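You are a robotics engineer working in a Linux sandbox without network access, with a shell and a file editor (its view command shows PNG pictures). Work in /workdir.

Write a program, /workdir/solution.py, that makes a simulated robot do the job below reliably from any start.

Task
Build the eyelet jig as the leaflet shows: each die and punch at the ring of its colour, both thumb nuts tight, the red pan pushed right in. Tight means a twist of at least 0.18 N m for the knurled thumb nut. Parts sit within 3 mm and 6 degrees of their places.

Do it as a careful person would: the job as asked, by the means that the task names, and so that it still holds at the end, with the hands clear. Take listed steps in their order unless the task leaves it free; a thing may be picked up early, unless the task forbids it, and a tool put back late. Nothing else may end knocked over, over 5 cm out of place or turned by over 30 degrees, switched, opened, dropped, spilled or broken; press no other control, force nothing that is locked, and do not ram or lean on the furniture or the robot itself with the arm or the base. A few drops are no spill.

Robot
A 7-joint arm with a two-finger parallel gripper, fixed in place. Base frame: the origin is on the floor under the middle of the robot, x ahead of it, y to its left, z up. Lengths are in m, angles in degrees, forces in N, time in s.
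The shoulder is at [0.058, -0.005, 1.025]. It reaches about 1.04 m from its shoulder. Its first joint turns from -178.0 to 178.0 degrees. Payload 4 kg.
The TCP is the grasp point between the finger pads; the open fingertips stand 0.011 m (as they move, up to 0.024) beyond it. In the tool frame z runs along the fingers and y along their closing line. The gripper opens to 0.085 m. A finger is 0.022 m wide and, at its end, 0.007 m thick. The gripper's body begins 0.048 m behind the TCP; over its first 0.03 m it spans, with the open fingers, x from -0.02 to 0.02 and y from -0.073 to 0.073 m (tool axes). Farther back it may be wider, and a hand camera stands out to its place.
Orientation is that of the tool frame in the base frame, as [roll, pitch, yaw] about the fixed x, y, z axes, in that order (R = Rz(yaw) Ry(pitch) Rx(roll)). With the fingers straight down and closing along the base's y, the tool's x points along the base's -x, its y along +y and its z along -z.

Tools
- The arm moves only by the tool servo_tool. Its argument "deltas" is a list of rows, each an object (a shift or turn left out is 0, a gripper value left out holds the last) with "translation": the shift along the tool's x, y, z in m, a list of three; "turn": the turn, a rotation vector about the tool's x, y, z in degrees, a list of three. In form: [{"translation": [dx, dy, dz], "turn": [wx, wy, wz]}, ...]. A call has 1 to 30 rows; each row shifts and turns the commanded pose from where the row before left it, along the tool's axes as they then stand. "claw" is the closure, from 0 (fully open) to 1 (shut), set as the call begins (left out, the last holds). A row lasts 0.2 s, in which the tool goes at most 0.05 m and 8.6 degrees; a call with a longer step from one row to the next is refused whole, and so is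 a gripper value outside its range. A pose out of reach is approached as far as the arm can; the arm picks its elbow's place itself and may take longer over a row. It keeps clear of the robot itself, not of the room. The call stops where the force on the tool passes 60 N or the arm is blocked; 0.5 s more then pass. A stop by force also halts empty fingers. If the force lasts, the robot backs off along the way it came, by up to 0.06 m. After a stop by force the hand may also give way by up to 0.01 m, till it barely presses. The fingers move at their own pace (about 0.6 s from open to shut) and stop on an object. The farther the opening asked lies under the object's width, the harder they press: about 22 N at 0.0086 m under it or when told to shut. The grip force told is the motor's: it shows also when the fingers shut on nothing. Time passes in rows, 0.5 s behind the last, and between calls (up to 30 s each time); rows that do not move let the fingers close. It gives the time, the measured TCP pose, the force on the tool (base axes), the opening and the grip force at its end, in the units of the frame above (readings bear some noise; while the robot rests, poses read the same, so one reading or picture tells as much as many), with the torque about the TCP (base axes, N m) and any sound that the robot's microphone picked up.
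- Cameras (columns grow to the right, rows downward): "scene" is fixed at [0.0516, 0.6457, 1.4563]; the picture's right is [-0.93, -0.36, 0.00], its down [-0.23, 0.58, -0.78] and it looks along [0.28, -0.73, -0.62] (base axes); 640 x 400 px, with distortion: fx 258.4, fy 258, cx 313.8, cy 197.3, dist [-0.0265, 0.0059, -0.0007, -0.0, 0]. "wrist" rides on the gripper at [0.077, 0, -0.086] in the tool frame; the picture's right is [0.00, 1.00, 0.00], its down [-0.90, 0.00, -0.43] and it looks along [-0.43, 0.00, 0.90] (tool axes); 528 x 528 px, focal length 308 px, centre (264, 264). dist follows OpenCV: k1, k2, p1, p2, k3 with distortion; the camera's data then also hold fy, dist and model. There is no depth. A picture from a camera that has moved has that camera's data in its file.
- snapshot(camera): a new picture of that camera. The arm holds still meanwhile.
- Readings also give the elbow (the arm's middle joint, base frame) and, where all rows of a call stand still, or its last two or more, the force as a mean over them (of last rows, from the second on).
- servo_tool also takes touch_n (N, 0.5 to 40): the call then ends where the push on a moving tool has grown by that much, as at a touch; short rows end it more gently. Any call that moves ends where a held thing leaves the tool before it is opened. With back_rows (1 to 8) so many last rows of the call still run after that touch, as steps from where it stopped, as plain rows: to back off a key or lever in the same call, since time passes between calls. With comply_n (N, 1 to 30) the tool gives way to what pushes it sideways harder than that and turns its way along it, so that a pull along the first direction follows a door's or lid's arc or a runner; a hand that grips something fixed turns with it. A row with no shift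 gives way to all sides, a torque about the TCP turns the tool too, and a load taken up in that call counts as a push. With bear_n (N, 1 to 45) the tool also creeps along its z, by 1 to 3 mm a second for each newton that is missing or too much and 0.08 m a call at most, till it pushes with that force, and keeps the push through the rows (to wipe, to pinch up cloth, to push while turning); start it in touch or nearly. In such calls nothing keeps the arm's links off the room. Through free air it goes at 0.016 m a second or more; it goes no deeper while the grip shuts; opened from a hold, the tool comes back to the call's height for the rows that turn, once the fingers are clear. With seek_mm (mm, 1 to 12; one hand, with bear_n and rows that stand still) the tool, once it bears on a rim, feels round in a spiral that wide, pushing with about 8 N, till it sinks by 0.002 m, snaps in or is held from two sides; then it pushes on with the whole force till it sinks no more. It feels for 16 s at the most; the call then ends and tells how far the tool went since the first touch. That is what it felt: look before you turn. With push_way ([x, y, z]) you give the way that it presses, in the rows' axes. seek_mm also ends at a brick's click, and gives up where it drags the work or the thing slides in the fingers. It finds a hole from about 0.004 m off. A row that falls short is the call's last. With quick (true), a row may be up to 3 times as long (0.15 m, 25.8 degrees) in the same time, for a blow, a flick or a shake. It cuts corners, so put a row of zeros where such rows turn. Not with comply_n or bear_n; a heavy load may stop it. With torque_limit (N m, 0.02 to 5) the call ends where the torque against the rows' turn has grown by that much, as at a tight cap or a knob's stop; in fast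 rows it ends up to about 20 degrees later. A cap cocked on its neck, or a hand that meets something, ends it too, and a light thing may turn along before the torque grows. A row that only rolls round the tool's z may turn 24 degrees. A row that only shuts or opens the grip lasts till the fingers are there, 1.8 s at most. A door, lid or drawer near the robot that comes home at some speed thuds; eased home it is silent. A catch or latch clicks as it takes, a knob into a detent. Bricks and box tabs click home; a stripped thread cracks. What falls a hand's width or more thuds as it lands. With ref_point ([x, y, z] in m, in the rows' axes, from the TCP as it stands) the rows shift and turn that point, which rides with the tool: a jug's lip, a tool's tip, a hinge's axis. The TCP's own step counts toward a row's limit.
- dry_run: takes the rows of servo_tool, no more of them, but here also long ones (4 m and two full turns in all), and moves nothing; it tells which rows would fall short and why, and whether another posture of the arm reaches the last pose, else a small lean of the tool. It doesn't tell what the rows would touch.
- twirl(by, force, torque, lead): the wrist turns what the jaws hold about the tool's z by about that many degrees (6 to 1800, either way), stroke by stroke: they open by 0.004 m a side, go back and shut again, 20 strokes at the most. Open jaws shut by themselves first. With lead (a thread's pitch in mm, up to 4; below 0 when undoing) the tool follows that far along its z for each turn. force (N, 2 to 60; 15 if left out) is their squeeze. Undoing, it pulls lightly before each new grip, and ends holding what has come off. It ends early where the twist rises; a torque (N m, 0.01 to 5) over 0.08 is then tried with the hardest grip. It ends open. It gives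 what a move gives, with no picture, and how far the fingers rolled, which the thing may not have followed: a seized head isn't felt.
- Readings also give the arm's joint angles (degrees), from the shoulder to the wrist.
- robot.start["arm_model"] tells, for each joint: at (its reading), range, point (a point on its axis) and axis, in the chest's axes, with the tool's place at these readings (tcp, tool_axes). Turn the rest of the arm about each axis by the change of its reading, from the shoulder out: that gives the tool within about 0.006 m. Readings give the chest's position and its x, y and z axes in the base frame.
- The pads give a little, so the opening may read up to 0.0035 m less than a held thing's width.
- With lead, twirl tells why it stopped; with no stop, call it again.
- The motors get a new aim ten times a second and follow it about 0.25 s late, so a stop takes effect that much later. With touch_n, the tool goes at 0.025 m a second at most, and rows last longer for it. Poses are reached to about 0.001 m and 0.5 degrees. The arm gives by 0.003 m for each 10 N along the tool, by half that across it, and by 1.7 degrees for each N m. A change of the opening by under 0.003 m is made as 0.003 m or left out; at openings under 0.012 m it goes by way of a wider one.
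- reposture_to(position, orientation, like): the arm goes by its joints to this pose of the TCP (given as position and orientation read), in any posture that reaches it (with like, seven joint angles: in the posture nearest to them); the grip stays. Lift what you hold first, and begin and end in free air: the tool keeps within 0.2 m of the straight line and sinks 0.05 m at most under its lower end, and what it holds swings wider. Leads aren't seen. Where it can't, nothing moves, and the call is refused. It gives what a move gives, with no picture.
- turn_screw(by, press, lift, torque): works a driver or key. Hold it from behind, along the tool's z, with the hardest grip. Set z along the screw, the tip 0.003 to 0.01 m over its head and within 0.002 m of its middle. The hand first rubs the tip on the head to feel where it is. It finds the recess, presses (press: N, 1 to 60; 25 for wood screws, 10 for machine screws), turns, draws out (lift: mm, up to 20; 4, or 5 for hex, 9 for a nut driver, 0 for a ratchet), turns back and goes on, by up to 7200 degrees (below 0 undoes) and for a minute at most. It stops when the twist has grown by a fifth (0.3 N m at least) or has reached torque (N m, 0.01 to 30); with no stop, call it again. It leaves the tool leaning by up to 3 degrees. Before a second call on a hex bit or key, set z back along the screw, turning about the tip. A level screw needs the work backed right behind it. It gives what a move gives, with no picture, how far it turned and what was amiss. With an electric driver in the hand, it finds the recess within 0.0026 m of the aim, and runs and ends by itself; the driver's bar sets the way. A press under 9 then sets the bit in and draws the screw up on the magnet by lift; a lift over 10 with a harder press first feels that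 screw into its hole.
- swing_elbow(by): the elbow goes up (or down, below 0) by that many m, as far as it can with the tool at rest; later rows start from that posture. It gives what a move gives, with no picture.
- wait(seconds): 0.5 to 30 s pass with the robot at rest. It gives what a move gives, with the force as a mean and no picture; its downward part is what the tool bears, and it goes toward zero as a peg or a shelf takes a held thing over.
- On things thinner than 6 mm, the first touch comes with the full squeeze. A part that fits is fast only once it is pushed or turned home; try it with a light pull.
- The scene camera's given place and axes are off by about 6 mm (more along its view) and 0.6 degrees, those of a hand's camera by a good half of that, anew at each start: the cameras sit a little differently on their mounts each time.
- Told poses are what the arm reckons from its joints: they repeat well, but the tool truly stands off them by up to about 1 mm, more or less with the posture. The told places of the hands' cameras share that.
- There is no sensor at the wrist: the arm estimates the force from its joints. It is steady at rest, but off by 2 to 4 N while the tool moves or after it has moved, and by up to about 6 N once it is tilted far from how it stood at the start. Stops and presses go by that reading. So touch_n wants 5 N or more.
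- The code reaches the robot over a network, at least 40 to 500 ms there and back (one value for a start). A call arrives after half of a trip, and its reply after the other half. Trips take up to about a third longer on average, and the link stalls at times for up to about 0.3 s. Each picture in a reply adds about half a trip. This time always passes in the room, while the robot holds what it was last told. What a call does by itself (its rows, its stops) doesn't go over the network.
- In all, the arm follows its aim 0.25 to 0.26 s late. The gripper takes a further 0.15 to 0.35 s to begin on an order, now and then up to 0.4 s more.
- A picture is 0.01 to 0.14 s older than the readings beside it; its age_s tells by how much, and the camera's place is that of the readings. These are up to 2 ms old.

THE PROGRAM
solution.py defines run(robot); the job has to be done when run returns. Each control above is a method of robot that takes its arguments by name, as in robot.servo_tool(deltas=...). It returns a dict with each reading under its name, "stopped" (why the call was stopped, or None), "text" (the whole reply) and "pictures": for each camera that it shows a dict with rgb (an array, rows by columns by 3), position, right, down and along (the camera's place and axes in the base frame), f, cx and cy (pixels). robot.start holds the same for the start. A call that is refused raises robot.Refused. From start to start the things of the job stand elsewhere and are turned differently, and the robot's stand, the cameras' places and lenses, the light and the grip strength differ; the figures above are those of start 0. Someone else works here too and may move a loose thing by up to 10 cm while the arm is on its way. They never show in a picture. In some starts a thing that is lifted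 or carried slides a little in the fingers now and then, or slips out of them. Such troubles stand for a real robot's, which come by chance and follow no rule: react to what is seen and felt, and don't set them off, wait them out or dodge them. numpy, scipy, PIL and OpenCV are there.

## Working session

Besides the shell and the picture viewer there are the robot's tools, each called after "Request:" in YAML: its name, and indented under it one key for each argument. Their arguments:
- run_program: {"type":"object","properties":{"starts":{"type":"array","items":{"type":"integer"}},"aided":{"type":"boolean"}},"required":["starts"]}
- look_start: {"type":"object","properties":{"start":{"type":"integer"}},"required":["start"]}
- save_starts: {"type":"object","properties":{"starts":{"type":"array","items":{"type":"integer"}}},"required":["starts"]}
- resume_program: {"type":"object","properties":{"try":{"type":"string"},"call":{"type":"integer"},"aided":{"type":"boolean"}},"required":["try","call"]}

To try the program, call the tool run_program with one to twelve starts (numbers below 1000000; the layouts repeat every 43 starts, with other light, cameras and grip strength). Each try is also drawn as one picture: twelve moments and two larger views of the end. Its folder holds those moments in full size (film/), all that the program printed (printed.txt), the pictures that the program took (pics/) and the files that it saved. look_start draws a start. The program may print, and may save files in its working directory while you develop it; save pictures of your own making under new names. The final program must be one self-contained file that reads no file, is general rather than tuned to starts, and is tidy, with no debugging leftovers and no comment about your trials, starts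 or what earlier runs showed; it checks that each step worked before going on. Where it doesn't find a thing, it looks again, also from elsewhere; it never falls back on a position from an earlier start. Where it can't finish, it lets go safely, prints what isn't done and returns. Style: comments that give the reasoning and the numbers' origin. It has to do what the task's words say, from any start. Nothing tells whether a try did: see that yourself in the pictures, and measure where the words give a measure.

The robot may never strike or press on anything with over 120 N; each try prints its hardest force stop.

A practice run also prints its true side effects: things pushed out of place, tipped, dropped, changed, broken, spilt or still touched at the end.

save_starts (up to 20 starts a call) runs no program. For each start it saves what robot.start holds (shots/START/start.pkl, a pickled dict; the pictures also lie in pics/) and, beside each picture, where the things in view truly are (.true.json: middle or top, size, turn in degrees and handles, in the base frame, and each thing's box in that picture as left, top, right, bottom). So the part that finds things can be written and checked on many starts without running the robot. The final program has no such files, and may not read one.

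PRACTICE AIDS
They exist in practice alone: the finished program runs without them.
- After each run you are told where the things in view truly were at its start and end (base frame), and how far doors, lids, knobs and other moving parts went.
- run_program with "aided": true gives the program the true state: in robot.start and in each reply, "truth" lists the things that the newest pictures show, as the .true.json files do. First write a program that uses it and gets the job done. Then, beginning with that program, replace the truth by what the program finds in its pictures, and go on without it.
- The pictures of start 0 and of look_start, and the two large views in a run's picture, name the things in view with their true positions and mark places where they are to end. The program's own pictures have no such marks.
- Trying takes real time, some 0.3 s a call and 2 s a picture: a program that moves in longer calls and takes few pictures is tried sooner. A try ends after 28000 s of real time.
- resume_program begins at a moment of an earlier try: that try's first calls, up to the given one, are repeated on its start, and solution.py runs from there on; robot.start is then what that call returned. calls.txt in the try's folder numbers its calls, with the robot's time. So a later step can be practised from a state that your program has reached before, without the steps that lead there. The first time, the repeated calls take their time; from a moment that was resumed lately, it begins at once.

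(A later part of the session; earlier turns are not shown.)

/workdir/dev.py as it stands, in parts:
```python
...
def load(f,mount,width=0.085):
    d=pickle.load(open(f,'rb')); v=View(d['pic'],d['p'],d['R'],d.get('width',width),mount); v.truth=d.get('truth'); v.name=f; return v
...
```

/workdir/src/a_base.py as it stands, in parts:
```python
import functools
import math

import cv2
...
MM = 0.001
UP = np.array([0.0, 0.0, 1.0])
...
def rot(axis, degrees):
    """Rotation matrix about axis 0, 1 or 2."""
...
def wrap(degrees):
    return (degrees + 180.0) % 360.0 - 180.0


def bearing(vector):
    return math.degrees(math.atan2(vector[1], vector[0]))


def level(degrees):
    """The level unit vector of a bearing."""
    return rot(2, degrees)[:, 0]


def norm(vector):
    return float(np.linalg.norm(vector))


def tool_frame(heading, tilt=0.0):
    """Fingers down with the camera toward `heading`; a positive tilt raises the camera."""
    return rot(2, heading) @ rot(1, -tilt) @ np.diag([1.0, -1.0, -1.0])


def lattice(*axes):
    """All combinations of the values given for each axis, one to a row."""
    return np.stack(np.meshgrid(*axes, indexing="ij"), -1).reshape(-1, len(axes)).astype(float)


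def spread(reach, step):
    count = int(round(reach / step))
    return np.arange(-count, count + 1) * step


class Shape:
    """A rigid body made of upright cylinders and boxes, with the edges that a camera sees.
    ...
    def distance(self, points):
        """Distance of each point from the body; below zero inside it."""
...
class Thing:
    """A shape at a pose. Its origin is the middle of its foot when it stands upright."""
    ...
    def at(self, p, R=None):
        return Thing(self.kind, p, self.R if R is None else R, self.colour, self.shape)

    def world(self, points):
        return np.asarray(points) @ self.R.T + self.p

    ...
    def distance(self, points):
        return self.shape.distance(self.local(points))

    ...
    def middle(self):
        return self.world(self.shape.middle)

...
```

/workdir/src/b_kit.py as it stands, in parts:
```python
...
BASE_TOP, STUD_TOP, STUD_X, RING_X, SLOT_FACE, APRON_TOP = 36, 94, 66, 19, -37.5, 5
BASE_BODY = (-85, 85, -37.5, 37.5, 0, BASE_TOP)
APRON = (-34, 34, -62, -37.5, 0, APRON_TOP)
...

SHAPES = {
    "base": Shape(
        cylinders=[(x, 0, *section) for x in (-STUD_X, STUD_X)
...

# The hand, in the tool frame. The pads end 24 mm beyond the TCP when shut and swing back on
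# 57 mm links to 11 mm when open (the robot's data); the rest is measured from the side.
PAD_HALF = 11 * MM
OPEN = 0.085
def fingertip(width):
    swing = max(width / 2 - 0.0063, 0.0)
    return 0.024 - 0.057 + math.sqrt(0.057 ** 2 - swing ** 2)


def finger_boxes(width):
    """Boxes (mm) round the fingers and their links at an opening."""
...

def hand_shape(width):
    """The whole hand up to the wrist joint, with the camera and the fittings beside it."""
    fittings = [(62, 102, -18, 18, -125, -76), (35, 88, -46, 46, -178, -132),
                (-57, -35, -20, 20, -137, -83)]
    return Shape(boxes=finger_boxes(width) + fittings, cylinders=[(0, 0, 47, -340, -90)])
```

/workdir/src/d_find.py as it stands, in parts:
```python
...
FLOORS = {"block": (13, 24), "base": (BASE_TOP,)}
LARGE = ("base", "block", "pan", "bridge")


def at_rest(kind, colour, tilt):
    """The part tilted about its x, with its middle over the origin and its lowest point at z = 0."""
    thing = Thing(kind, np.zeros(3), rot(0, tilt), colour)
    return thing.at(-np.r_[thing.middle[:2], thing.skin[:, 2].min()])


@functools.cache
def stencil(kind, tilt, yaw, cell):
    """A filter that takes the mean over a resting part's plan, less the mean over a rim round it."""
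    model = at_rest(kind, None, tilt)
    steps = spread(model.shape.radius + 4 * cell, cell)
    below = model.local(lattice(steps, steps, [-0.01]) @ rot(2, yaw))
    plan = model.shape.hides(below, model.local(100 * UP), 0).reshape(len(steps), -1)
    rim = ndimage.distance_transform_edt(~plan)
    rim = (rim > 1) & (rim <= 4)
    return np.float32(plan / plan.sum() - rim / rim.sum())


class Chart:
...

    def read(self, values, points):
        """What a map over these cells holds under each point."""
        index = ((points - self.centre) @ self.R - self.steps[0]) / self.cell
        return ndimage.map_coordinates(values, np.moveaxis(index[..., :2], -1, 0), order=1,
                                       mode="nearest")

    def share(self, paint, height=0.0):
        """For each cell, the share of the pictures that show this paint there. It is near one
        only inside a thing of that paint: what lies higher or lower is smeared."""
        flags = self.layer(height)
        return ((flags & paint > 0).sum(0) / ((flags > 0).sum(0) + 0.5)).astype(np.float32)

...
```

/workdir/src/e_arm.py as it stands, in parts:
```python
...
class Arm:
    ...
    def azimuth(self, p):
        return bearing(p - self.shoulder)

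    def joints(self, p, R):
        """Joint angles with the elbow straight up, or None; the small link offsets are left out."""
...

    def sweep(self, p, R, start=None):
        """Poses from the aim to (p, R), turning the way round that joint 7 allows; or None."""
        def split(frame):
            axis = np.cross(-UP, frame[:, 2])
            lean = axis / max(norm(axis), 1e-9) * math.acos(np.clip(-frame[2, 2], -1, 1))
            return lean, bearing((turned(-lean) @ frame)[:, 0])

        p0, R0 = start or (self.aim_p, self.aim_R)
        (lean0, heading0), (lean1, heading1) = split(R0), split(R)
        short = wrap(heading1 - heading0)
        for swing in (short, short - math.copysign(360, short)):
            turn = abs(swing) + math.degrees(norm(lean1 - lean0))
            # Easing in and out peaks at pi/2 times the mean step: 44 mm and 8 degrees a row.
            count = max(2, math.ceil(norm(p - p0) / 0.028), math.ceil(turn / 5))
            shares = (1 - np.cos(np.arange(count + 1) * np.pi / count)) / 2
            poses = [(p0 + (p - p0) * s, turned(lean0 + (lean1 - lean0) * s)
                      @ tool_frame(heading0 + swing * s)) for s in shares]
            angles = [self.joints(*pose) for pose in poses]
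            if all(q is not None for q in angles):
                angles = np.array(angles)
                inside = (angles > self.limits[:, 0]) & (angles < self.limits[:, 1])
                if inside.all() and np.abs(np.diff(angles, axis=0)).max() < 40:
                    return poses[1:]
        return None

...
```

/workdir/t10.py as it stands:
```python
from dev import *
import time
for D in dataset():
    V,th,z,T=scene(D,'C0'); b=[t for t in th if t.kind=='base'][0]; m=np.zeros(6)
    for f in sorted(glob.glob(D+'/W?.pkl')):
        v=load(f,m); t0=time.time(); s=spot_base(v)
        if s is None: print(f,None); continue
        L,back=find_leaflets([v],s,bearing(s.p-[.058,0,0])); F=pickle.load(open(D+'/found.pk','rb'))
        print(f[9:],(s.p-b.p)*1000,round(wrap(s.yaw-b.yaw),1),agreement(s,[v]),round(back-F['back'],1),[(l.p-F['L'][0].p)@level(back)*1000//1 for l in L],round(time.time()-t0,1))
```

```bash
cd /workdir
python - <<'EOF'
s=open('/workdir/src/b_kit.py').read()
a=s.index("def hand_shape")
s=s[:a]+'''@functools.cache
def hand_shape(width):
    """The whole hand up to the wrist joint, with 6 mm to spare round the camera and fittings."""
    fittings = [(59, 106, -23, 23, -131, -74), (35, 91, -51, 51, -181, -129),
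                (-61, -35, -24, 24, -141, -79)]
    return Shape(boxes=finger_boxes(width) + fittings, cylinders=[(0, 0, 48, -340, -89)])


def hand(p, R, width):
    return Thing("hand", p, R, shape=hand_shape(round(width, 3)))
'''
s=s.replace('''SHAPES = {
    "base"''','''PAN_HOME = (0, -6.5, APRON_TOP)

SHAPES = {
    "base"''')
s=s.replace('''

# The hand, in the tool frame.''','''
LARGE = ("base", "block", "pan", "bridge")  # all other kinds are round

# The hand, in the tool frame.''').replace('''}

LARGE''','''}
LARGE''')
open('/workdir/src/b_kit.py','w').write(s)
s=open('/workdir/src/d_find.py').read()
s=s.replace('''LARGE = ("base", "block", "pan", "bridge")
''','')
open('/workdir/src/d_find.py','w').write(s)
EOF
cat > src/f_plan.py <<'EOF'


# ---------------------------------------------------------------------------
# Planning
# ---------------------------------------------------------------------------

# Where a part is held: the axis along which the fingers close, the width there, and the ends of
# the line on which the pads may bear (mm).
GRIPS = {
    "die": [(0, 21.6, (0, 0, 11), (0, 0, 20.7))],
    "punch": [(0, 19.6, (0, 0, 52.5), (0, 0, 62.5))],
    "spacer": [(0, 18.4, (0, 0, 8), (0, 0, 29.8))],
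    "nut": [(0, 25.4, (0, 0, 5), (0, 0, 14))],
    "bridge": [(1, 28, (0, 0, 0), (0, 0, 16)), (2, 16, (0, -14, 8), (0, 14, 8))],
    "pan": [(0, 11.4, (0, -49, 0), (0, -49, 14))],
    "base": [(1, 75, (x, 0, 22), (x, 0, BASE_TOP)) for x in (0, -30, 30)],
}
# Beyond these tilts the camera or the wrist would be on the bench; only a punch is held higher.
TILTS = (0, 10, 20, 30, 40, 50, 60, -10, -20, -30, -38)
PLAY = 10 * MM  # how much wider than a part the fingers come and go
HOVER = 55 * MM  # how far back the hand stops for a last look
CLEAR = 1.5 * MM  # the least gap to anything; poses are known to about 1 mm
AMPLE = 12 * MM  # the gap that is kept on the way, and that makes a grasp free of cost


class Room:
    """The things and the fixtures that the hand and its load have to keep clear of."""

    def __init__(self, things, fixtures, bench_z):
        self.fixtures, self.bench_z = fixtures, bench_z
        self.skins = [thing.skin for thing in things]
        self.middles = np.array([thing.middle for thing in things]).reshape(-1, 3)
        self.reach = np.array([thing.shape.radius for thing in things]) + AMPLE

    def gaps(self, body):
        """The body's distance from the bench, and from each obstacle that may be near."""
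        skin = body.skin
        gaps = [skin[:, 2].min() - self.bench_z]
        # Fixtures are known less well than parts.
        gaps += [fixture.distance(skin).min() - 2 * MM for fixture in self.fixtures]
        near = np.flatnonzero(body.distance(self.middles) < self.reach)
        return np.array(gaps + [body.distance(self.skins[i]).min() for i in near])

    def crowding(self, bodies):
        """0 if all the bodies have ample room, more the tighter it is, inf if one clashes."""
        worst = 0.0
        for body in bodies:
            gaps = self.gaps(body)
            if gaps.min() < CLEAR:
                return np.inf
            worst = max(worst, 4 * ((1 - gaps[1:] / AMPLE).clip(0) ** 2).sum())
        return worst


class Grasp:
    """A tool pose (p, R) on a part; `held` is the part in the tool's frame."""

    def __init__(self, part, p, R, width, cost):
        self.p, self.R, self.width, self.cost = p, R, width, cost
        self.held = part.at((part.p - p) @ R, R.T @ part.R)

    def pose_for(self, goal):
        """The tool pose that brings the held part to the goal."""
        R = goal.R @ self.held.R.T
        return goal.p - R @ self.held.p, R


def carried(held, p, R):
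    return held.at(p + R @ held.p, R @ held.R)


def grasps(part, arm, bench_z, tilts=TILTS):
    """All reachable ways to take the part with a level closing line, cheapest first."""
    spins = [part]
    if part.kind not in LARGE:
        # A round part is given the spin that puts its x on the closing line.
        axis = part.R[:, 2]
        ways = range(0, 180, 15) if abs(axis[2]) > 0.99 else [bearing(axis) + 90]
        sides = [np.cross(axis, level(way)) / norm(np.cross(axis, level(way))) for way in ways]
        spins = [part.at(part.p, np.c_[np.cross(side, axis), side, axis]) for side in sides]
    found = []
    for spun, (axis, width, *ends) in itertools.product(spins, GRIPS[part.kind]):
        if abs(spun.R[2, axis]) > 0.35:
            continue
        line, tip = spun.world(np.linspace(*ends, 21) * MM), fingertip(width * MM)
        for side, tilt in itertools.product((-90, 90), tilts):
            R = tool_frame(bearing(spun.R[:, axis]) + side, tilt)
            strain = arm.strain(line[10] - R[:, 2] * tip, R)
            if strain == np.inf:
                continue
            # The line's middle lies `inset` behind the fingertips and `aside` of the pads' middle.
            for inset, aside in itertools.product((14, 10, 7, 5, 3, 1.5), (0, -4, 4, -7, 7)):
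                p = line[10] - R @ (aside * MM, 0, tip - inset * MM)
                x, _, z = ((line - p) @ R).T
                bearing_on = (np.abs(x) < PAD_HALF - CLEAR) & (z < tip - CLEAR)
                contact = bearing_on.mean() * norm(line[0] - line[-1]) / MM
                lowest = p[2] + R[2, 2] * tip - abs(R[2, 0]) * PAD_HALF
                if contact >= 4 and lowest > bench_z + CLEAR:
                    cost = (abs(tilt) / 8 + 2 * strain + max(9 - contact, 0) + abs(aside) / 3
                            + max(5 - inset, 0) / 2 + abs(ends[0][0]) / 15)
                    found.append(Grasp(spun, p, R, width * MM, cost))
    return sorted(found, key=lambda grasp: grasp.cost)


class Goal:
    """A pose for a part, and the part's shifts from it on its way there."""

    def __init__(self, part, way, cost=0.0):
        self.part, self.way, self.cost = part, way, cost


def from_above(height):
    return [UP * height * share for share in (0, 0.3, 0.6, 1)]


def placing_cost(grasp, goal, arm, room):
    """What it costs to lower the part to the goal, open the fingers and draw them out."""
    p, R = grasp.pose_for(goal.part)
    strain = max(arm.strain(p + shift, R) for shift in (goal.way[0], goal.way[-1]))
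    if strain == np.inf:
        return np.inf
    opened = (hand(p + UP * rise, R, grasp.width + PLAY) for rise in (0, 0.015, 0.04))
    shut = (hand(p + shift, R, grasp.width) for shift in goal.way)
    return 2 * strain + room.crowding(itertools.chain(shut, opened))


def taking_cost(grasp, arm, room, lift):
    """What it costs to come along the tool's axis with open fingers, shut them and lift."""
    p, R = grasp.p, grasp.R
    if np.inf in (arm.strain(p + UP * lift, R), arm.strain(p - R[:, 2] * HOVER, R)):
        return np.inf
    opened = (hand(p - R[:, 2] * HOVER * share, R, grasp.width + PLAY) for share in (0, 0.2, 0.5, 1))
    shut = (hand(p + UP * lift * share, R, grasp.width) for share in (0.5, 1))
    return room.crowding(itertools.chain(opened, shut))


def plan_transfer(part, goals, arm, room, lift):
    """The cheapest (grasp, goal) that takes the part to one of the goals, or None."""
    best, plan, known = np.inf, None, {}
    for grasp in grasps(part, arm, room.bench_z):
        if grasp.cost >= best:
            break
        # Grasps of a round part from different sides come to the same at the goal.
        held = tuple(np.round(np.r_[grasp.held.p / MM, grasp.held.R.ravel() * 20]))
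        if known.get(held) == []:
            continue
        taking = grasp.cost + taking_cost(grasp, arm, room, lift)
        if taking >= best:
            continue
        if held not in known:
            known[held] = []
            for goal in goals:
                # A few good places are choice enough.
                if len(known[held]) < 24 or goal.cost == goals[0].cost:
                    cost = goal.cost + placing_cost(grasp, goal, arm, room)
                    known[held] += [(cost, goal)] if cost < np.inf else []
        roll = arm.joints(grasp.p, grasp.R)[6]
        for cost, goal in known[held]:
            swing = abs(arm.joints(*grasp.pose_for(goal.part))[6] - roll)
            if taking + cost + swing / 150 < best:
                best, plan = taking + cost + swing / 150, (grasp, goal)
    return plan


def plan_route(arm, room, end, width, held=None):
    """Poses from the arm's aim to the end pose: up, across as low as there is room, and down."""
    def gap(pose):
        bodies = [hand(*pose, width)] + ([carried(held, *pose)] if held else [])
        return min(room.gaps(body).min() for body in bodies)

    def raised(pose, z, back):
        """Straight up or back along the tool, and nearer the robot if that is out of reach."""
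        p, R = pose
        way = -R[:, 2] / max(-R[2, 2], 0.5) if back else UP
        p = p + way * max(z - p[2], 0)
        for _ in range(30):
            if arm.strain(p, R) < np.inf:
                break
            p = p - level(arm.azimuth(p)) * 5 * MM
        return p, R

    def leg(first, last, need):
        """The poses of one leg if it is clear; sweeps are tested twice as finely as they run."""
        if norm(last[0] - first[0]) < 0.1 * MM and np.allclose(first[1], last[1], atol=1e-3):
            return []
        poses, tests = arm.sweep(first, last), arm.sweep(first, last, 2)
        return poses if poses and tests and all(gap(pose) > need for pose in tests) else None

    start = (arm.aim_p, arm.aim_R)
    near_start, near_end = gap(start) - MM, gap(end) - MM
    for ample in (AMPLE, 3 * MM):
        for height, back in itertools.product((0, 0.07, 0.1, 0.13, 0.16, 0.2, 0.25, 0.32), (0, 1)):
            over_start, over_end = (raised(pose, room.bench_z + height, back) for pose in (start, end))
            poses = []
            for first, last, need in ((over_start, over_end, ample),
                                      (start, over_start, min(ample, near_start)),
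                                      (over_end, end, min(ample, near_end))):
                poses.append(leg(first, last, need))
                if poses[-1] is None:
                    break
            else:
                return poses[1] + poses[0] + poses[2]
    return None


def plan_of(shape):
    """Points that stand for the shape's plan, 8 mm apart."""
    return np.unique(np.round(shape / (8 * MM)) * (8 * MM, 8 * MM, 0), axis=0)


def rim_of(x0, x1, y0, y1, *_):
    """Points round a box's plan (mm)."""
    corners = np.array([(x0, y0, 0), (x1, y0, 0), (x1, y1, 0), (x0, y1, 0)]) * MM
    return np.vstack([np.linspace(a, b, 2 + int(norm(b - a) / (8 * MM)))
                      for a, b in zip(corners, np.roll(corners, 1, axis=0))])


def distance_map(chart, points):
    """For each of the chart's cells, how far it is from the nearest of the points, seen from above."""
    index = np.round(chart.index(points)).astype(int).clip(0, len(chart.steps) - 1)
    empty = np.ones(chart.cells.shape[:2], bool)
    empty[index[:, 0], index[:, 1]] = False
    return ndimage.distance_transform_edt(empty) * chart.cell


def resting_goals(part, tilts, ground, taken, arm):
    """Goals on free bench within easy reach, the roomiest and nearest first."""
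    chart = ground.chart
    free = np.minimum(ground.inland, distance_map(chart, taken))
    spots = chart.cells[::6, ::6][free[::6, ::6] > 0.02]
    radius = np.linalg.norm((spots - arm.shoulder)[:, :2], axis=1)
    costs = (np.linalg.norm(spots - part.p, axis=1) / 0.15 + (radius - 0.62).clip(0) / 0.02
             + (0.42 - radius).clip(0) / 0.02)
    models = [at_rest(part.kind, part.colour, tilt) for tilt in tilts]
    models = [model.at(rot(2, yaw) @ model.p, rot(2, yaw) @ model.R)
              for model in models for yaw in range(0, 360, 15)]
    room = np.array([chart.read(free, spots[:, None] + plan_of(model.skin)).min(1)
                     for model in models]).T
    costs = np.where(room > 8 * MM, costs[:, None] + (0.05 - room).clip(0) / 0.01, np.inf)
    goals = []
    while len(goals) < 200 and costs.size and costs.min() < np.inf:
        spot = costs.min(1).argmin()
        goals += [Goal(model.at(model.p + spots[spot]), from_above(0.025), cost)
                  for model, cost in zip(models, costs[spot]) if cost < np.inf]
        costs[np.linalg.norm(spots - spots[spot], axis=1) < 0.03] = np.inf
    return sorted(goals, key=lambda goal: goal.cost)


# The base's plan, and the lane in which the pan and the fingers start before its slot.
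FOOTPRINT = np.vstack([rim_of(*BASE_BODY), rim_of(*APRON)])
LANE = lattice(spread(30, 10), np.arange(-134, -60, 8), [0]) * MM
PAN_RUN = 67 * MM  # from the pan's home till its tray is 5 mm clear of the slot


def pan_goal(base):
    """The slot is 2.5 mm higher than the pan, so the pan runs in 1.2 mm above its floor."""
    pan = Thing("pan", base.world(np.array(PAN_HOME) * MM + UP * 1.2 * MM), base.R, "red")
    out = -base.R[:, 1] * PAN_RUN
    return Goal(pan, [0 * out, out / 2, out, out + UP * 0.025])


def sliding(base, site):
    """The base's poses on its way to the site, at most 8 mm and 3 degrees apart."""
    turn = wrap(site.yaw - base.yaw)
    count = max(1, math.ceil(norm(site.p - base.p) / (8 * MM)), math.ceil(abs(turn) / 3))
    return [base.at(base.p + (site.p - base.p) * i / count, rot(2, base.yaw + turn * i / count))
            for i in range(count + 1)]


def plan_slide(base, site, arm, room):
    """The grasp with which the base can be slid to the site, or None."""
    stops = sliding(base, site)
    stops = stops[::4] + stops[-1:]
    for grasp in grasps(base, arm, room.bench_z, [0]):
        poses = [grasp.pose_for(stop) for stop in stops]
        hovers = [(p + UP * HOVER, R) for p, R in (poses[0], poses[-1])]
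        if all(arm.strain(*pose) < np.inf for pose in poses + hovers):
            rolls = [arm.joints(*pose)[6] for pose in poses]
            hands = [hand(*pose, OPEN) for pose in poses + hovers]
            if np.abs(np.diff(rolls)).max() < 90 and room.crowding(hands) < np.inf:
                return grasp
    return None


def plan_site(base, with_pan, fixed, loose, ground, arm, room):
    """Where to build: the base's pose, and the points of the bench that have to be free for it.

    The studs must be in reach of the upright hand, and the pan needs its lane. The base stays
    if it can, else it goes the shortest way that disturbs the fewest loose parts. `room` holds
    the fixed things only.
    """
    chart = ground.chart
    solid = np.minimum(ground.room, distance_map(chart, np.vstack([[1e3 * UP + 1e3]] + [
        thing.skin for thing in fixed])))
    needs = np.vstack([FOOTPRINT, LANE]) if with_pan else FOOTPRINT
    clutter = [distance_map(chart, part.skin) for part in loose]
    shifts = lattice(spread(0.14, 0.01), spread(0.1, 0.02), [0]) @ chart.R.T
    options = []
    for turn in spread(180, 10)[1:]:
        R = rot(2, base.yaw + turn)
        points = (base.p + shifts)[:, None] + needs @ R.T
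        studs = (base.p + shifts - arm.shoulder)[:, None] + np.outer((-1, 1), R[:, 0]) * STUD_X * MM
        radius = np.linalg.norm(studs[..., :2], axis=2).max(1)
        gap = np.minimum(chart.read(solid, points).min(1),
                         chart.read(ground.inland, points[:, :len(FOOTPRINT)]).min(1))
        stays = (turn == 0) & ~shifts.any(1)
        # The arm is straight at 0.72 m. A new site has more to spare, as sliding is not exact.
        good = np.where(stays, (gap > 0) & (radius < 0.695), (gap > 8 * MM) & (radius < 0.685))
        cost = (np.linalg.norm(shifts, axis=1) / 0.03 + abs(turn) / 30 + 20
                + (radius - 0.65).clip(0) / 0.015 + (0.025 - gap).clip(0) / 0.008) * ~stays
        options += [(cost[i], base.at(base.p + shifts[i], R)) for i in np.flatnonzero(good)]
    best, plan = np.inf, None
    start_gap = min(chart.read(solid, base.world(FOOTPRINT)).min() - MM, 4 * MM)
    for cost, site in sorted(options, key=lambda option: option[0]):
        if cost >= best:
            break
        swept = np.vstack([stop.world(FOOTPRINT) for stop in sliding(base, site)])
        if chart.read(solid, swept).min() < start_gap:
            continue
        swept = np.vstack([swept] * bool(cost) + [site.world(LANE)] * with_pan + [site.p])
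        total = cost + 1.5 * sum(chart.read(near, swept).min() < 5 * MM for near in clutter)
        if total >= best or (cost and not plan_slide(base, site, arm, room)):
            continue
        if with_pan:
            goal, there = pan_goal(site), Room(fixed + [site], room.fixtures, room.bench_z)
            total += min((grasp.cost + placing_cost(grasp, goal, arm, there) for grasp in grasps(
                goal.part, arm, room.bench_z + APRON_TOP * MM, [0])[:4]), default=np.inf) / 2
        if total < best:
            best, plan = total, (site, swept)
    return plan
EOF
python - <<'EOF'
s=open('/workdir/src/a_base.py').read()
s=s.replace("import functools\n","import functools\nimport itertools\n")
open('/workdir/src/a_base.py','w').write(s)
s=open('/workdir/src/d_find.py').read()
a=s.index("    def read(self, values, points):"); b=s.index("    def share(self")
s=s[:a]+'''    def index(self, points):
        return (((points - self.centre) @ self.R - self.steps[0]) / self.cell)[..., :2]

    def read(self, values, points):
        """What a map over these cells holds under each point."""
        index = np.moveaxis(self.index(points), -1, 0)
        return ndimage.map_coordinates(values, index, order=1, mode="nearest")

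'''+s[b:]
open('/workdir/src/d_find.py','w').write(s)
s=open('/workdir/src/e_arm.py').read()
s=s.replace('''    def sweep(self, p, R, start=None):
        """Poses from the aim to (p, R), turning the way round that joint 7 allows; or None."""''','''    def sweep(self, start, end, fineness=1):
        """Poses from one to the other, turning the way round that joint 7 allows; or None."""''')
s=s.replace("        p0, R0 = start or (self.aim_p, self.aim_R)\n","        (p0, R0), (p, R) = start, end\n")
s=s.replace("count = max(2, math.ceil(norm(p - p0) / 0.028), math.ceil(turn / 5))","count = max(2, math.ceil(norm(p - p0) / 0.028), math.ceil(turn / 5)) * fineness")
open('/workdir/src/e_arm.py','w').write(s)
EOF
./build.sh; python -c "
import pickle
d=pickle.load(open('/workdir/shots/0/start.pkl','rb')); print(d['arm_model']['range']); print(d.keys())
for s in range(0,43,3):
    d=pickle.load(open(f'/workdir/shots/{s}/start.pkl','rb')); print(s,d['position'],d['orientation'],d['joint angles'],d['pictures']['wrist'].get('dist'))
"; grep -n "twist\|stopp" runs/008_start1/printed.txt | head -12
```

```text
[[-175.0, 175.0], [-126.0, 126.0], [-175.0, 175.0], [2.0, 145.0], [-175.0, 175.0], [-117.0, 117.0], [-175.0, 175.0]]
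dict_keys(['stopped', 'text', 'time_s', 'position', 'orientation', 'ft_force', 'torque', 'grip_width', 'grip_force', 'joint angles', 'elbow', 'chest position', 'chest axes', 'pictures', 'arm_model'])
0 [0.4401, 0.1335, 1.0498] [-180.0, 0.0, -180.0] [-23.3, 24.1, -62.4, 88.9, 21.5, 80.1, 139.2] None
3 [0.4598, -0.0014, 1.0716] [179.9, -0.1, 179.8] [127.6, -45.5, 77.3, 89.2, 44.8, 99.6, 133.8] None
6 [0.5418, -0.0428, 1.0104] [179.8, 0.1, 179.9] [21.4, 29.1, 43.6, 81.4, -20.3, 77.4, -157.2] None
9 [0.4549, 0.0669, 1.0376] [179.9, -0.1, -179.9] [-34.2, 25.2, -64.2, 91.0, 23.0, 78.4, 147.5] None
12 [0.2944, 0.3528, 1.0303] [-180.0, 0.0, -179.9] [55.9, 16.8, -0.4, 89.4, 0.1, 73.8, 123.8] None
15 [0.326, 0.3243, 1.0464] [-179.9, -0.1, -180.0] [48.7, 15.9, -2.4, 87.7, 0.7, 76.6, 128.9] None
18 [0.5296, 0.1394, 1.0085] [-180.0, 0.0, 180.0] [-11.6, 34.5, -49.4, 77.9, 26.0, 79.1, 142.4] None
21 [0.4597, -0.0164, 1.0849] [-180.0, 0.1, -180.0] [125.2, -43.2, 78.4, 87.1, 43.0, 100.0, 138.3] None
24 [0.5337, -0.1033, 0.9986] [-180.0, 0.0, 180.0] [13.4, 29.5, 41.8, 82.5, -19.8, 75.5, -150.3] None
27 [0.4501, -0.087, 1.0839] [-180.0, 0.1, -179.9] [18.2, 13.5, 40.3, 86.8, -8.8, 82.9, -157.6] None
30 [0.4595, -0.0271, 1.0554] [179.8, 0.0, -179.9] [123.3, -45.3, 79.3, 91.6, 44.5, 96.3, 138.1] None
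33 [0.4548, 0.0681, 1.0554] [180.0, 0.1, 179.9] [-34.1, 24.2, -64.5, 88.5, 22.1, 81.1, 148.1] None
36 [-0.0777, 0.44, 1.0086] [-179.9, 0.0, -180.0] [92.2, 24.5, -22.6, 84.4, 9.6, 73.1, 64.2] None
39 [0.4522, -0.0857, 1.086] [-180.0, 0.1, -180.0] [1.3, 12.2, 17.8, 85.6, -3.7, 82.7, -163.4] None
42 [0.2261, 0.4006, 1.0017] [179.9, -0.1, -180.0] [64.9, 19.4, -3.2, 91.3, 1.0, 69.3, 111.6] None
3:down           t15 p[450.6  80.1 775.5] F[-1.4, 1.0, 0.0] T[-0.12, -0.06, 0.28] w0.0184 g22.4 stopped in row 1: the force on the tool changed by as much as was asked; the commanded pose now lies on the row's line, as far along as the tool got ["stopped in row 1: the force on the tool changed by as much as was asked; the commanded pose now lies on the row's line, as far along as the tool got"]
6:down           t30 p[450.1  20.1 775.7] F[-0.6, 1.7, -0.8] T[-0.34, -0.06, 0.18] w0.0184 g22.1 stopped in row 1: the force on the tool changed by as much as was asked; the commanded pose now lies on the row's line, as far along as the tool got ["stopped in row 1: the force on the tool changed by as much as was asked; the commanded pose now lies on the row's line, as far along as the tool got"]
9:pan touch      t47 p[450.4 200.9 767.8] F[-1.5, 1.2, -1.0] T[-0.23, -0.19, 0.2] w0.0121 g22.6 stopped in row 2: the force on the tool changed by as much as was asked; the commanded pose now lies on the row's line, as far along as the tool got ["stopped in row 2: the force on the tool changed by as much as was asked; the commanded pose now lies on the row's line, as far along as the tool got"]
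11:pan push       t50 p[456.2 199.4 770.8] F[-2.1, 0.1, -0.7] T[-0.14, -0.07, 0.18] w0.0121 g21.6 stopped in row 4: the force on the tool changed by as much as was asked; the commanded pose now lies on the row's line, as far along as the tool got ["stopped in row 4: the force on the tool changed by as much as was asked; the commanded pose now lies on the row's line, as far along as the tool got"]
20:touch          t109 p[574.4 180.7 811.1] F[-0.2, 0.8, -0.3] T[-0.08, 0.29, 0.23] w0.0216 g22.4 stopped in row 6: the force on the tool changed by as much as was asked; the commanded pose now lies on the row's line, as far along as the tool got ["stopped in row 6: the force on the tool changed by as much as was asked; the commanded pose now lies on the row's line, as far along as the tool got"]
21:seek           t114 p[571.5 180.8 800.8] F[-1.5, 0.2, 0.1] T[0.03, -0.02, 0.24] w0.0216 g22.1 stopped in row 3: it sank and bears again, or is held from two sides; the commanded pose is now the measured one ['mean force: [-0.92, 0.8, 5.28]', 'the tool went since the first touch: [-0.0031, -0.0001, -0.0101]', 'stopped in row 3: it sank and bears again, or is held from two sides; the commanded pose is now the measured one']
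29:touch          t161 p[572.9 134.  815.3] F[-1.6, 0.7, 0.9] T[-0.06, 0.04, 0.06] w0.018 g21.7 stopped in row 22: the force on the tool changed by as much as was asked; the commanded pose now lies on the row's line, as far along as the tool got ["stopped in row 22: the force on the tool changed by as much as was asked; the commanded pose now lies on the row's line, as far along as the tool got"]
33:touch          t183 p[572.7 200.3 832.6] F[-1.4, 0.3, 1.5] T[0.03, -0.14, 0.29] w0.0281 g21.4 stopped in row 13: the force on the tool changed by as much as was asked; the commanded pose now lies on the row's line, as far along as the tool got ["stopped in row 13: the force on the tool changed by as much as was asked; the commanded pose now lies on the row's line, as far along as the tool got"]
37:touch          t203 p[572.1 266.  855.8] F[-0.9, -0.1, 1.2] T[-0.11, -0.05, 0.24] w0.0252 g21.6 stopped in row 6: the force on the tool changed by as much as was asked; the commanded pose now lies on the row's line, as far along as the tool got ["stopped in row 6: the force on the tool changed by as much as was asked; the commanded pose now lies on the row's line, as far along as the tool got"]
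40:twirl          t397 p[572.8 265.8 846.8] F[-0.1, -0.1, -1.6] T[-0.01, -0.01, 0.14] w0.0381 g0.1 the twist at the wrist rose to the torque asked for ['mean force: [-0.14, -0.1, -1.59]', 'fingers rolled: 406.0', 'strokes: 6', 'stopped: the twist at the wrist rose to the torque asked for']
44:touch          t413 p[573.2 134.1 860.1] F[0.1, 1.5, 0.0] T[-0.22, 0.09, 0.19] w0.0248 g22.0 stopped in row 6: the force on the tool changed by as much as was asked; the commanded pose now lies on the row's line, as far along as the tool got ["stopped in row 6: the force on the tool changed by as much as was asked; the commanded pose now lies on the row's line, as far along as the tool got"]
47:twirl          t610 p[571.9 134.3 852.1] F[0.3, 1.3, 0.6] T[-0.26, 0.19, 0.06] w0.0381 g0.0 the twist at the wrist rose to the torque asked for ['mean force: [0.1, 1.28, 0.58]', 'fingers rolled: 553.0', 'strokes: 6', 'stopped: the twist at the wrist rose to the torque asked for']
```

```bash
cd /workdir && cat build.sh && wc -l src/*.py && cat src/a_base.py src/b_kit.py
```

```text
#!/bin/bash
cd /workdir; cat src/[a-z]_*.py > sol.py; cp sol.py solution.py
if [ -n "$1" ]; then cat "$1" >> solution.py; fi
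  206 src/a_base.py
   75 src/b_kit.py
  211 src/c_view.py
  264 src/d_find.py
  151 src/e_arm.py
  330 src/f_plan.py
 1237 total
import functools
import itertools
import math

import cv2
import numpy as np
from scipy import ndimage
from scipy.spatial.transform import Rotation

MM = 0.001
UP = np.array([0.0, 0.0, 1.0])


# ---------------------------------------------------------------------------
# Geometry
# ---------------------------------------------------------------------------

def rot(axis, degrees):
    """Rotation matrix about axis 0, 1 or 2."""
    c, s = math.cos(math.radians(degrees)), math.sin(math.radians(degrees))
    i, j = (axis + 1) % 3, (axis + 2) % 3
    m = np.eye(3)
    m[i, i], m[i, j], m[j, i], m[j, j] = c, -s, s, c
    return m


def turned(vector):
    """Rotation matrix of a rotation vector in radians."""
    return cv2.Rodrigues(np.array(vector, float))[0]


def turn_of(matrix):
    return Rotation.from_matrix(matrix).as_rotvec()


def wrap(degrees):
    return (degrees + 180.0) % 360.0 - 180.0


def bearing(vector):
    return math.degrees(math.atan2(vector[1], vector[0]))


def level(degrees):
    """The level unit vector of a bearing."""
    return rot(2, degrees)[:, 0]


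def norm(vector):
    return float(np.linalg.norm(vector))


def tool_frame(heading, tilt=0.0):
    """Fingers down with the camera toward `heading`; a positive tilt raises the camera."""
    return rot(2, heading) @ rot(1, -tilt) @ np.diag([1.0, -1.0, -1.0])


def lattice(*axes):
    """All combinations of the values given for each axis, one to a row."""
    return np.stack(np.meshgrid(*axes, indexing="ij"), -1).reshape(-1, len(axes)).astype(float)


def spread(reach, step):
    count = int(round(reach / step))
    return np.arange(-count, count + 1) * step


class Shape:
    """A rigid body made of upright cylinders and boxes, with the edges that a camera sees.

    Sizes are given in mm. A cylinder is (x, y, radius, z0, z1), a box (x0, x1, y0, y1, z0, z1),
    a ring (x, y, radius, z) and a line its two ends. Points are set along the edges every `step`
    and over the boxes' faces every `mesh`.
    """

    def __init__(self, cylinders=(), boxes=(), rings=(), lines=(), step=2.0, mesh=9.0):
        self.cylinders = np.array(cylinders, float).reshape(-1, 5) * MM
        self.boxes = np.array(boxes, float).reshape(-1, 3, 2) * MM
        self.step = step * MM
        points, tangents = [np.zeros((0, 3))], [np.zeros((0, 3))]
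        for x, y, radius, z in rings:
            a = np.linspace(0, 2 * np.pi, max(16, int(2 * np.pi * radius / step)), endpoint=False)
            points.append(np.c_[x + radius * np.cos(a), y + radius * np.sin(a), 0 * a + z] * MM)
            tangents.append(np.c_[-np.sin(a), np.cos(a), 0 * a])
        for ends in lines:
            a, b = np.array(ends, float) * MM
            count = max(2, int(norm(b - a) / self.step))
            points.append(a + np.outer((np.arange(count) + 0.5) / count, b - a))
            tangents.append(np.tile((b - a) / norm(b - a), (count, 1)))
        self.points, self.tangents = np.vstack(points), np.vstack(tangents)
        self.pieces = self._pieces(mesh * MM)
        self.skin = np.vstack(self.pieces)
        low, high = self.skin.min(0), self.skin.max(0)
        self.middle, self.radius = (low + high) / 2, norm(high - low) / 2

    def _pieces(self, mesh):
        """Points on each cylinder and box, close enough together to stand for it in a clash."""
        pieces = []
        for x, y, radius, z0, z1 in self.cylinders:
            a, z = lattice(np.arange(12) * np.pi / 6,
                           np.linspace(z0, z1, 2 + int((z1 - z0) / max(radius, 8 * MM)))).T
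            pieces.append(np.c_[x + radius * np.cos(a), y + radius * np.sin(a), z])
        for box in self.boxes:
            grid = lattice(*[np.linspace(lo, hi, 2 + int((hi - lo) / mesh)) for lo, hi in box])
            pieces.append(grid[(np.isclose(grid, box[:, 0]) | np.isclose(grid, box[:, 1])).any(1)])
        return pieces

    def edges(self, eye):
        """Edge points and their directions, with the cylinders' outlines as seen from `eye`."""
        points, tangents = [self.points], [self.tangents]
        for x, y, radius, z0, z1 in self.cylinders:
            away = math.hypot(eye[0] - x, eye[1] - y)
            if away > 3 * radius:
                count = max(2, int((z1 - z0) / self.step))
                z = z0 + (z1 - z0) * (np.arange(count) + 0.5) / count
                for side in (-1, 1):
                    a = math.atan2(eye[1] - y, eye[0] - x) + side * math.acos(radius / away)
                    points.append(np.c_[0 * z + x + radius * math.cos(a),
                                        0 * z + y + radius * math.sin(a), z])
                    tangents.append(np.tile(UP, (count, 1)))
        return np.vstack(points), np.vstack(tangents)

    def hides(self, points, eye, grow):
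        """Which sight lines from the points to the eye pass through the body, grown by `grow`."""
        ray = eye - points
        ray[np.abs(ray) < 1e-9] = 1e-9
        hidden = np.zeros(len(points), bool)
        for box in self.boxes:
            a, b = (box[:, 0] - grow - points) / ray, (box[:, 1] + grow - points) / ray
            hidden |= np.maximum(np.minimum(a, b).max(1), 0) < np.maximum(a, b).min(1)
        square = (ray[:, :2] ** 2).sum(1)
        for x, y, radius, z0, z1 in self.cylinders:
            off = points[:, :2] - (x, y)
            nearest = -(off * ray[:, :2]).sum(1) / square
            half = nearest ** 2 - ((off ** 2).sum(1) - (radius + grow) ** 2) / square
            half = np.sqrt(np.maximum(half, 0))
            a, b = (z0 - grow - points[:, 2]) / ray[:, 2], (z1 + grow - points[:, 2]) / ray[:, 2]
            enter = np.maximum(np.maximum(np.minimum(a, b), nearest - half), 0)
            hidden |= enter < np.minimum(np.maximum(a, b), nearest + half)
        return hidden

    def distance(self, points):
        """Distance of each point from the body; below zero inside it."""
        points = points[:, None]
        x, y, radius, z0, z1 = self.cylinders.T
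        side = np.hypot(points[..., 0] - x, points[..., 1] - y) - radius
        end = np.maximum(z0 - points[..., 2], points[..., 2] - z1)
        out = np.concatenate([np.maximum(self.boxes[..., 0] - points, points - self.boxes[..., 1]),
                              np.dstack([side, end, np.minimum(side, end).clip(max=0)])], axis=1)
        outside = np.maximum(out, 0)
        return (np.sqrt(np.einsum("ijk,ijk->ij", outside, outside)) + out.max(2).clip(max=0)).min(1)


def box_lines(x0, x1, y0, y1, z0, z1, trim=1.5):
    """The twelve edges of a box, short of its corners by `trim`."""
    lines = [((x0 + trim, y, z), (x1 - trim, y, z)) for y in (y0, y1) for z in (z0, z1)]
    lines += [((x, y0 + trim, z), (x, y1 - trim, z)) for x in (x0, x1) for z in (z0, z1)]
    if z1 - z0 > 4 * trim:
        lines += [((x, y, z0 + trim), (x, y, z1 - trim)) for x in (x0, x1) for y in (y0, y1)]
    return lines


def lathed(sections, rings=()):
    """A round part from its (radius, z0, z1) sections and further (radius, z) rings."""
    rims = [(radius, z) for radius, z0, z1 in sections for z in (z0, z1)]
    return Shape(cylinders=[(0, 0, *section) for section in sections],
                 rings=[(0, 0, *ring) for ring in rims + list(rings)], step=1.5)


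class Thing:
    """A shape at a pose. Its origin is the middle of its foot when it stands upright."""

    def __init__(self, kind, p, R=None, colour=None, shape=None):
        self.kind, self.colour, self.shape = kind, colour, shape or SHAPES[kind]
        self.p, self.R = np.array(p, float), np.eye(3) if R is None else R

    def __str__(self):
        return f"{self.colour} {self.kind}" if self.kind in ("die", "punch") else self.kind

    def at(self, p, R=None):
        return Thing(self.kind, p, self.R if R is None else R, self.colour, self.shape)

    def world(self, points):
        return np.asarray(points) @ self.R.T + self.p

    def local(self, points):
        return (np.asarray(points) - self.p) @ self.R

    def distance(self, points):
        return self.shape.distance(self.local(points))

    @property
    def middle(self):
        return self.world(self.shape.middle)

    @property
    def skin(self):
        return self.world(self.shape.skin)

    @property
    def yaw(self):
        return bearing(self.R[:, 0])

    @property
    def tilt(self):
        return math.degrees(math.acos(np.clip(self.R[2, 2], -1, 1)))


# ---------------------------------------------------------------------------
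# The kit. All sizes (mm) are measured on the parts.
# ---------------------------------------------------------------------------

# The base's x runs along its studs, from the brass ring to the black one; the pan's slot opens
# toward -y, behind an apron that is level with the slot's floor.
BASE_TOP, STUD_TOP, STUD_X, RING_X, SLOT_FACE, APRON_TOP = 36, 94, 66, 19, -37.5, 5
BASE_BODY = (-85, 85, -37.5, 37.5, 0, BASE_TOP)
APRON = (-34, 34, -62, -37.5, 0, APRON_TOP)
# The pan's origin is under the middle of its tray, its handle points toward -y.
TRAY = (-29, 29, -31, 31, 0, 14.5)
HANDLE = (-5.7, 5.7, -55.7, -31, 0, 14)
BRIDGE = (-82, 82, -14, 14, 0, 16)
BLOCK = (-45, 45, -45, 45, 0, 24)

PAN_HOME = (0, -6.5, APRON_TOP)

SHAPES = {
    "base": Shape(
        cylinders=[(x, 0, *section) for x in (-STUD_X, STUD_X)
                   for section in ((4.7, BASE_TOP, 82), (3.1, 82, STUD_TOP))],
        boxes=[BASE_BODY, APRON],
        rings=[(x, 0, radius, BASE_TOP) for x in (-RING_X, RING_X) for radius in (16.6, 7.0)],
        lines=box_lines(*BASE_BODY) + box_lines(*APRON), step=3.0),
    "pan": Shape(
        boxes=[(-29, 29, -31, 31, 0, 2), (-29, -27, -31, 31, 0, 14.5), (27, 29, -31, 31, 0, 14.5),
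               (-29, 29, -31, -29, 0, 14.5), (-29, 29, 29, 31, 0, 14.5), HANDLE],
        lines=box_lines(*TRAY, trim=4) + box_lines(*HANDLE)),
    "bridge": Shape(
        boxes=[BRIDGE], lines=box_lines(*BRIDGE), step=3.0,
        rings=[(side * x, 0, radius, z) for side in (-1, 1) for z in (0, 16)
               for x, radius in ((STUD_X, 5.15), (RING_X, 6.0))]),
    "block": Shape(boxes=[BLOCK], lines=box_lines(*BLOCK), step=3.0),
    "die": lathed([(6.4, 0, 11), (10.8, 11, 20.7)], rings=[(2.6, 20.7)]),
    "punch": lathed([(5.4, 0, 52.5), (9.8, 52.5, 63.5)]),
    "spacer": lathed([(9.2, 0, 29.8)], rings=[(5.35, 0), (5.35, 29.8)]),
    "nut": lathed([(8, 0, 5), (12.7, 5, 14)], rings=[(4.3, 0), (4.3, 14)]),
}
LARGE = ("base", "block", "pan", "bridge")  # all other kinds are round

# The hand, in the tool frame. The pads end 24 mm beyond the TCP when shut and swing back on
# 57 mm links to 11 mm when open (the robot's data); the rest is measured from the side.
PAD_HALF = 11 * MM
OPEN = 0.085


def fingertip(width):
    swing = max(width / 2 - 0.0063, 0.0)
    return 0.024 - 0.057 + math.sqrt(0.057 ** 2 - swing ** 2)


def finger_boxes(width):
    """Boxes (mm) round the fingers and their links at an opening."""
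    inner, tip = width / 2 / MM, fingertip(width) / MM
    steps = [(11, 7.5, tip - 9, tip), (11, 13.5, tip - 28, tip - 9), (15, 17, tip - 42, tip - 28),
             (19, 31, tip - 56, tip - 42)]
    boxes = [(-x, x, *sorted((side * inner, side * (inner + thick))), z0, z1)
             for x, thick, z0, z1 in steps for side in (-1, 1)]
    span = min(75, inner + 48)
    boxes += [(-19, 19, *sorted((side * inner, side * span)), -48, tip - 56) for side in (-1, 1)]
    return boxes + [(-20, 20, -75, 75, -95, -48)]


@functools.cache
def hand_shape(width):
    """The whole hand up to the wrist joint, with 6 mm to spare round the camera and fittings."""
    fittings = [(59, 106, -23, 23, -131, -74), (35, 91, -51, 51, -181, -129),
                (-61, -35, -24, 24, -141, -79)]
    return Shape(boxes=finger_boxes(width) + fittings, cylinders=[(0, 0, 48, -340, -89)])


def hand(p, R, width):
    return Thing("hand", p, R, shape=hand_shape(round(width, 3)))
```

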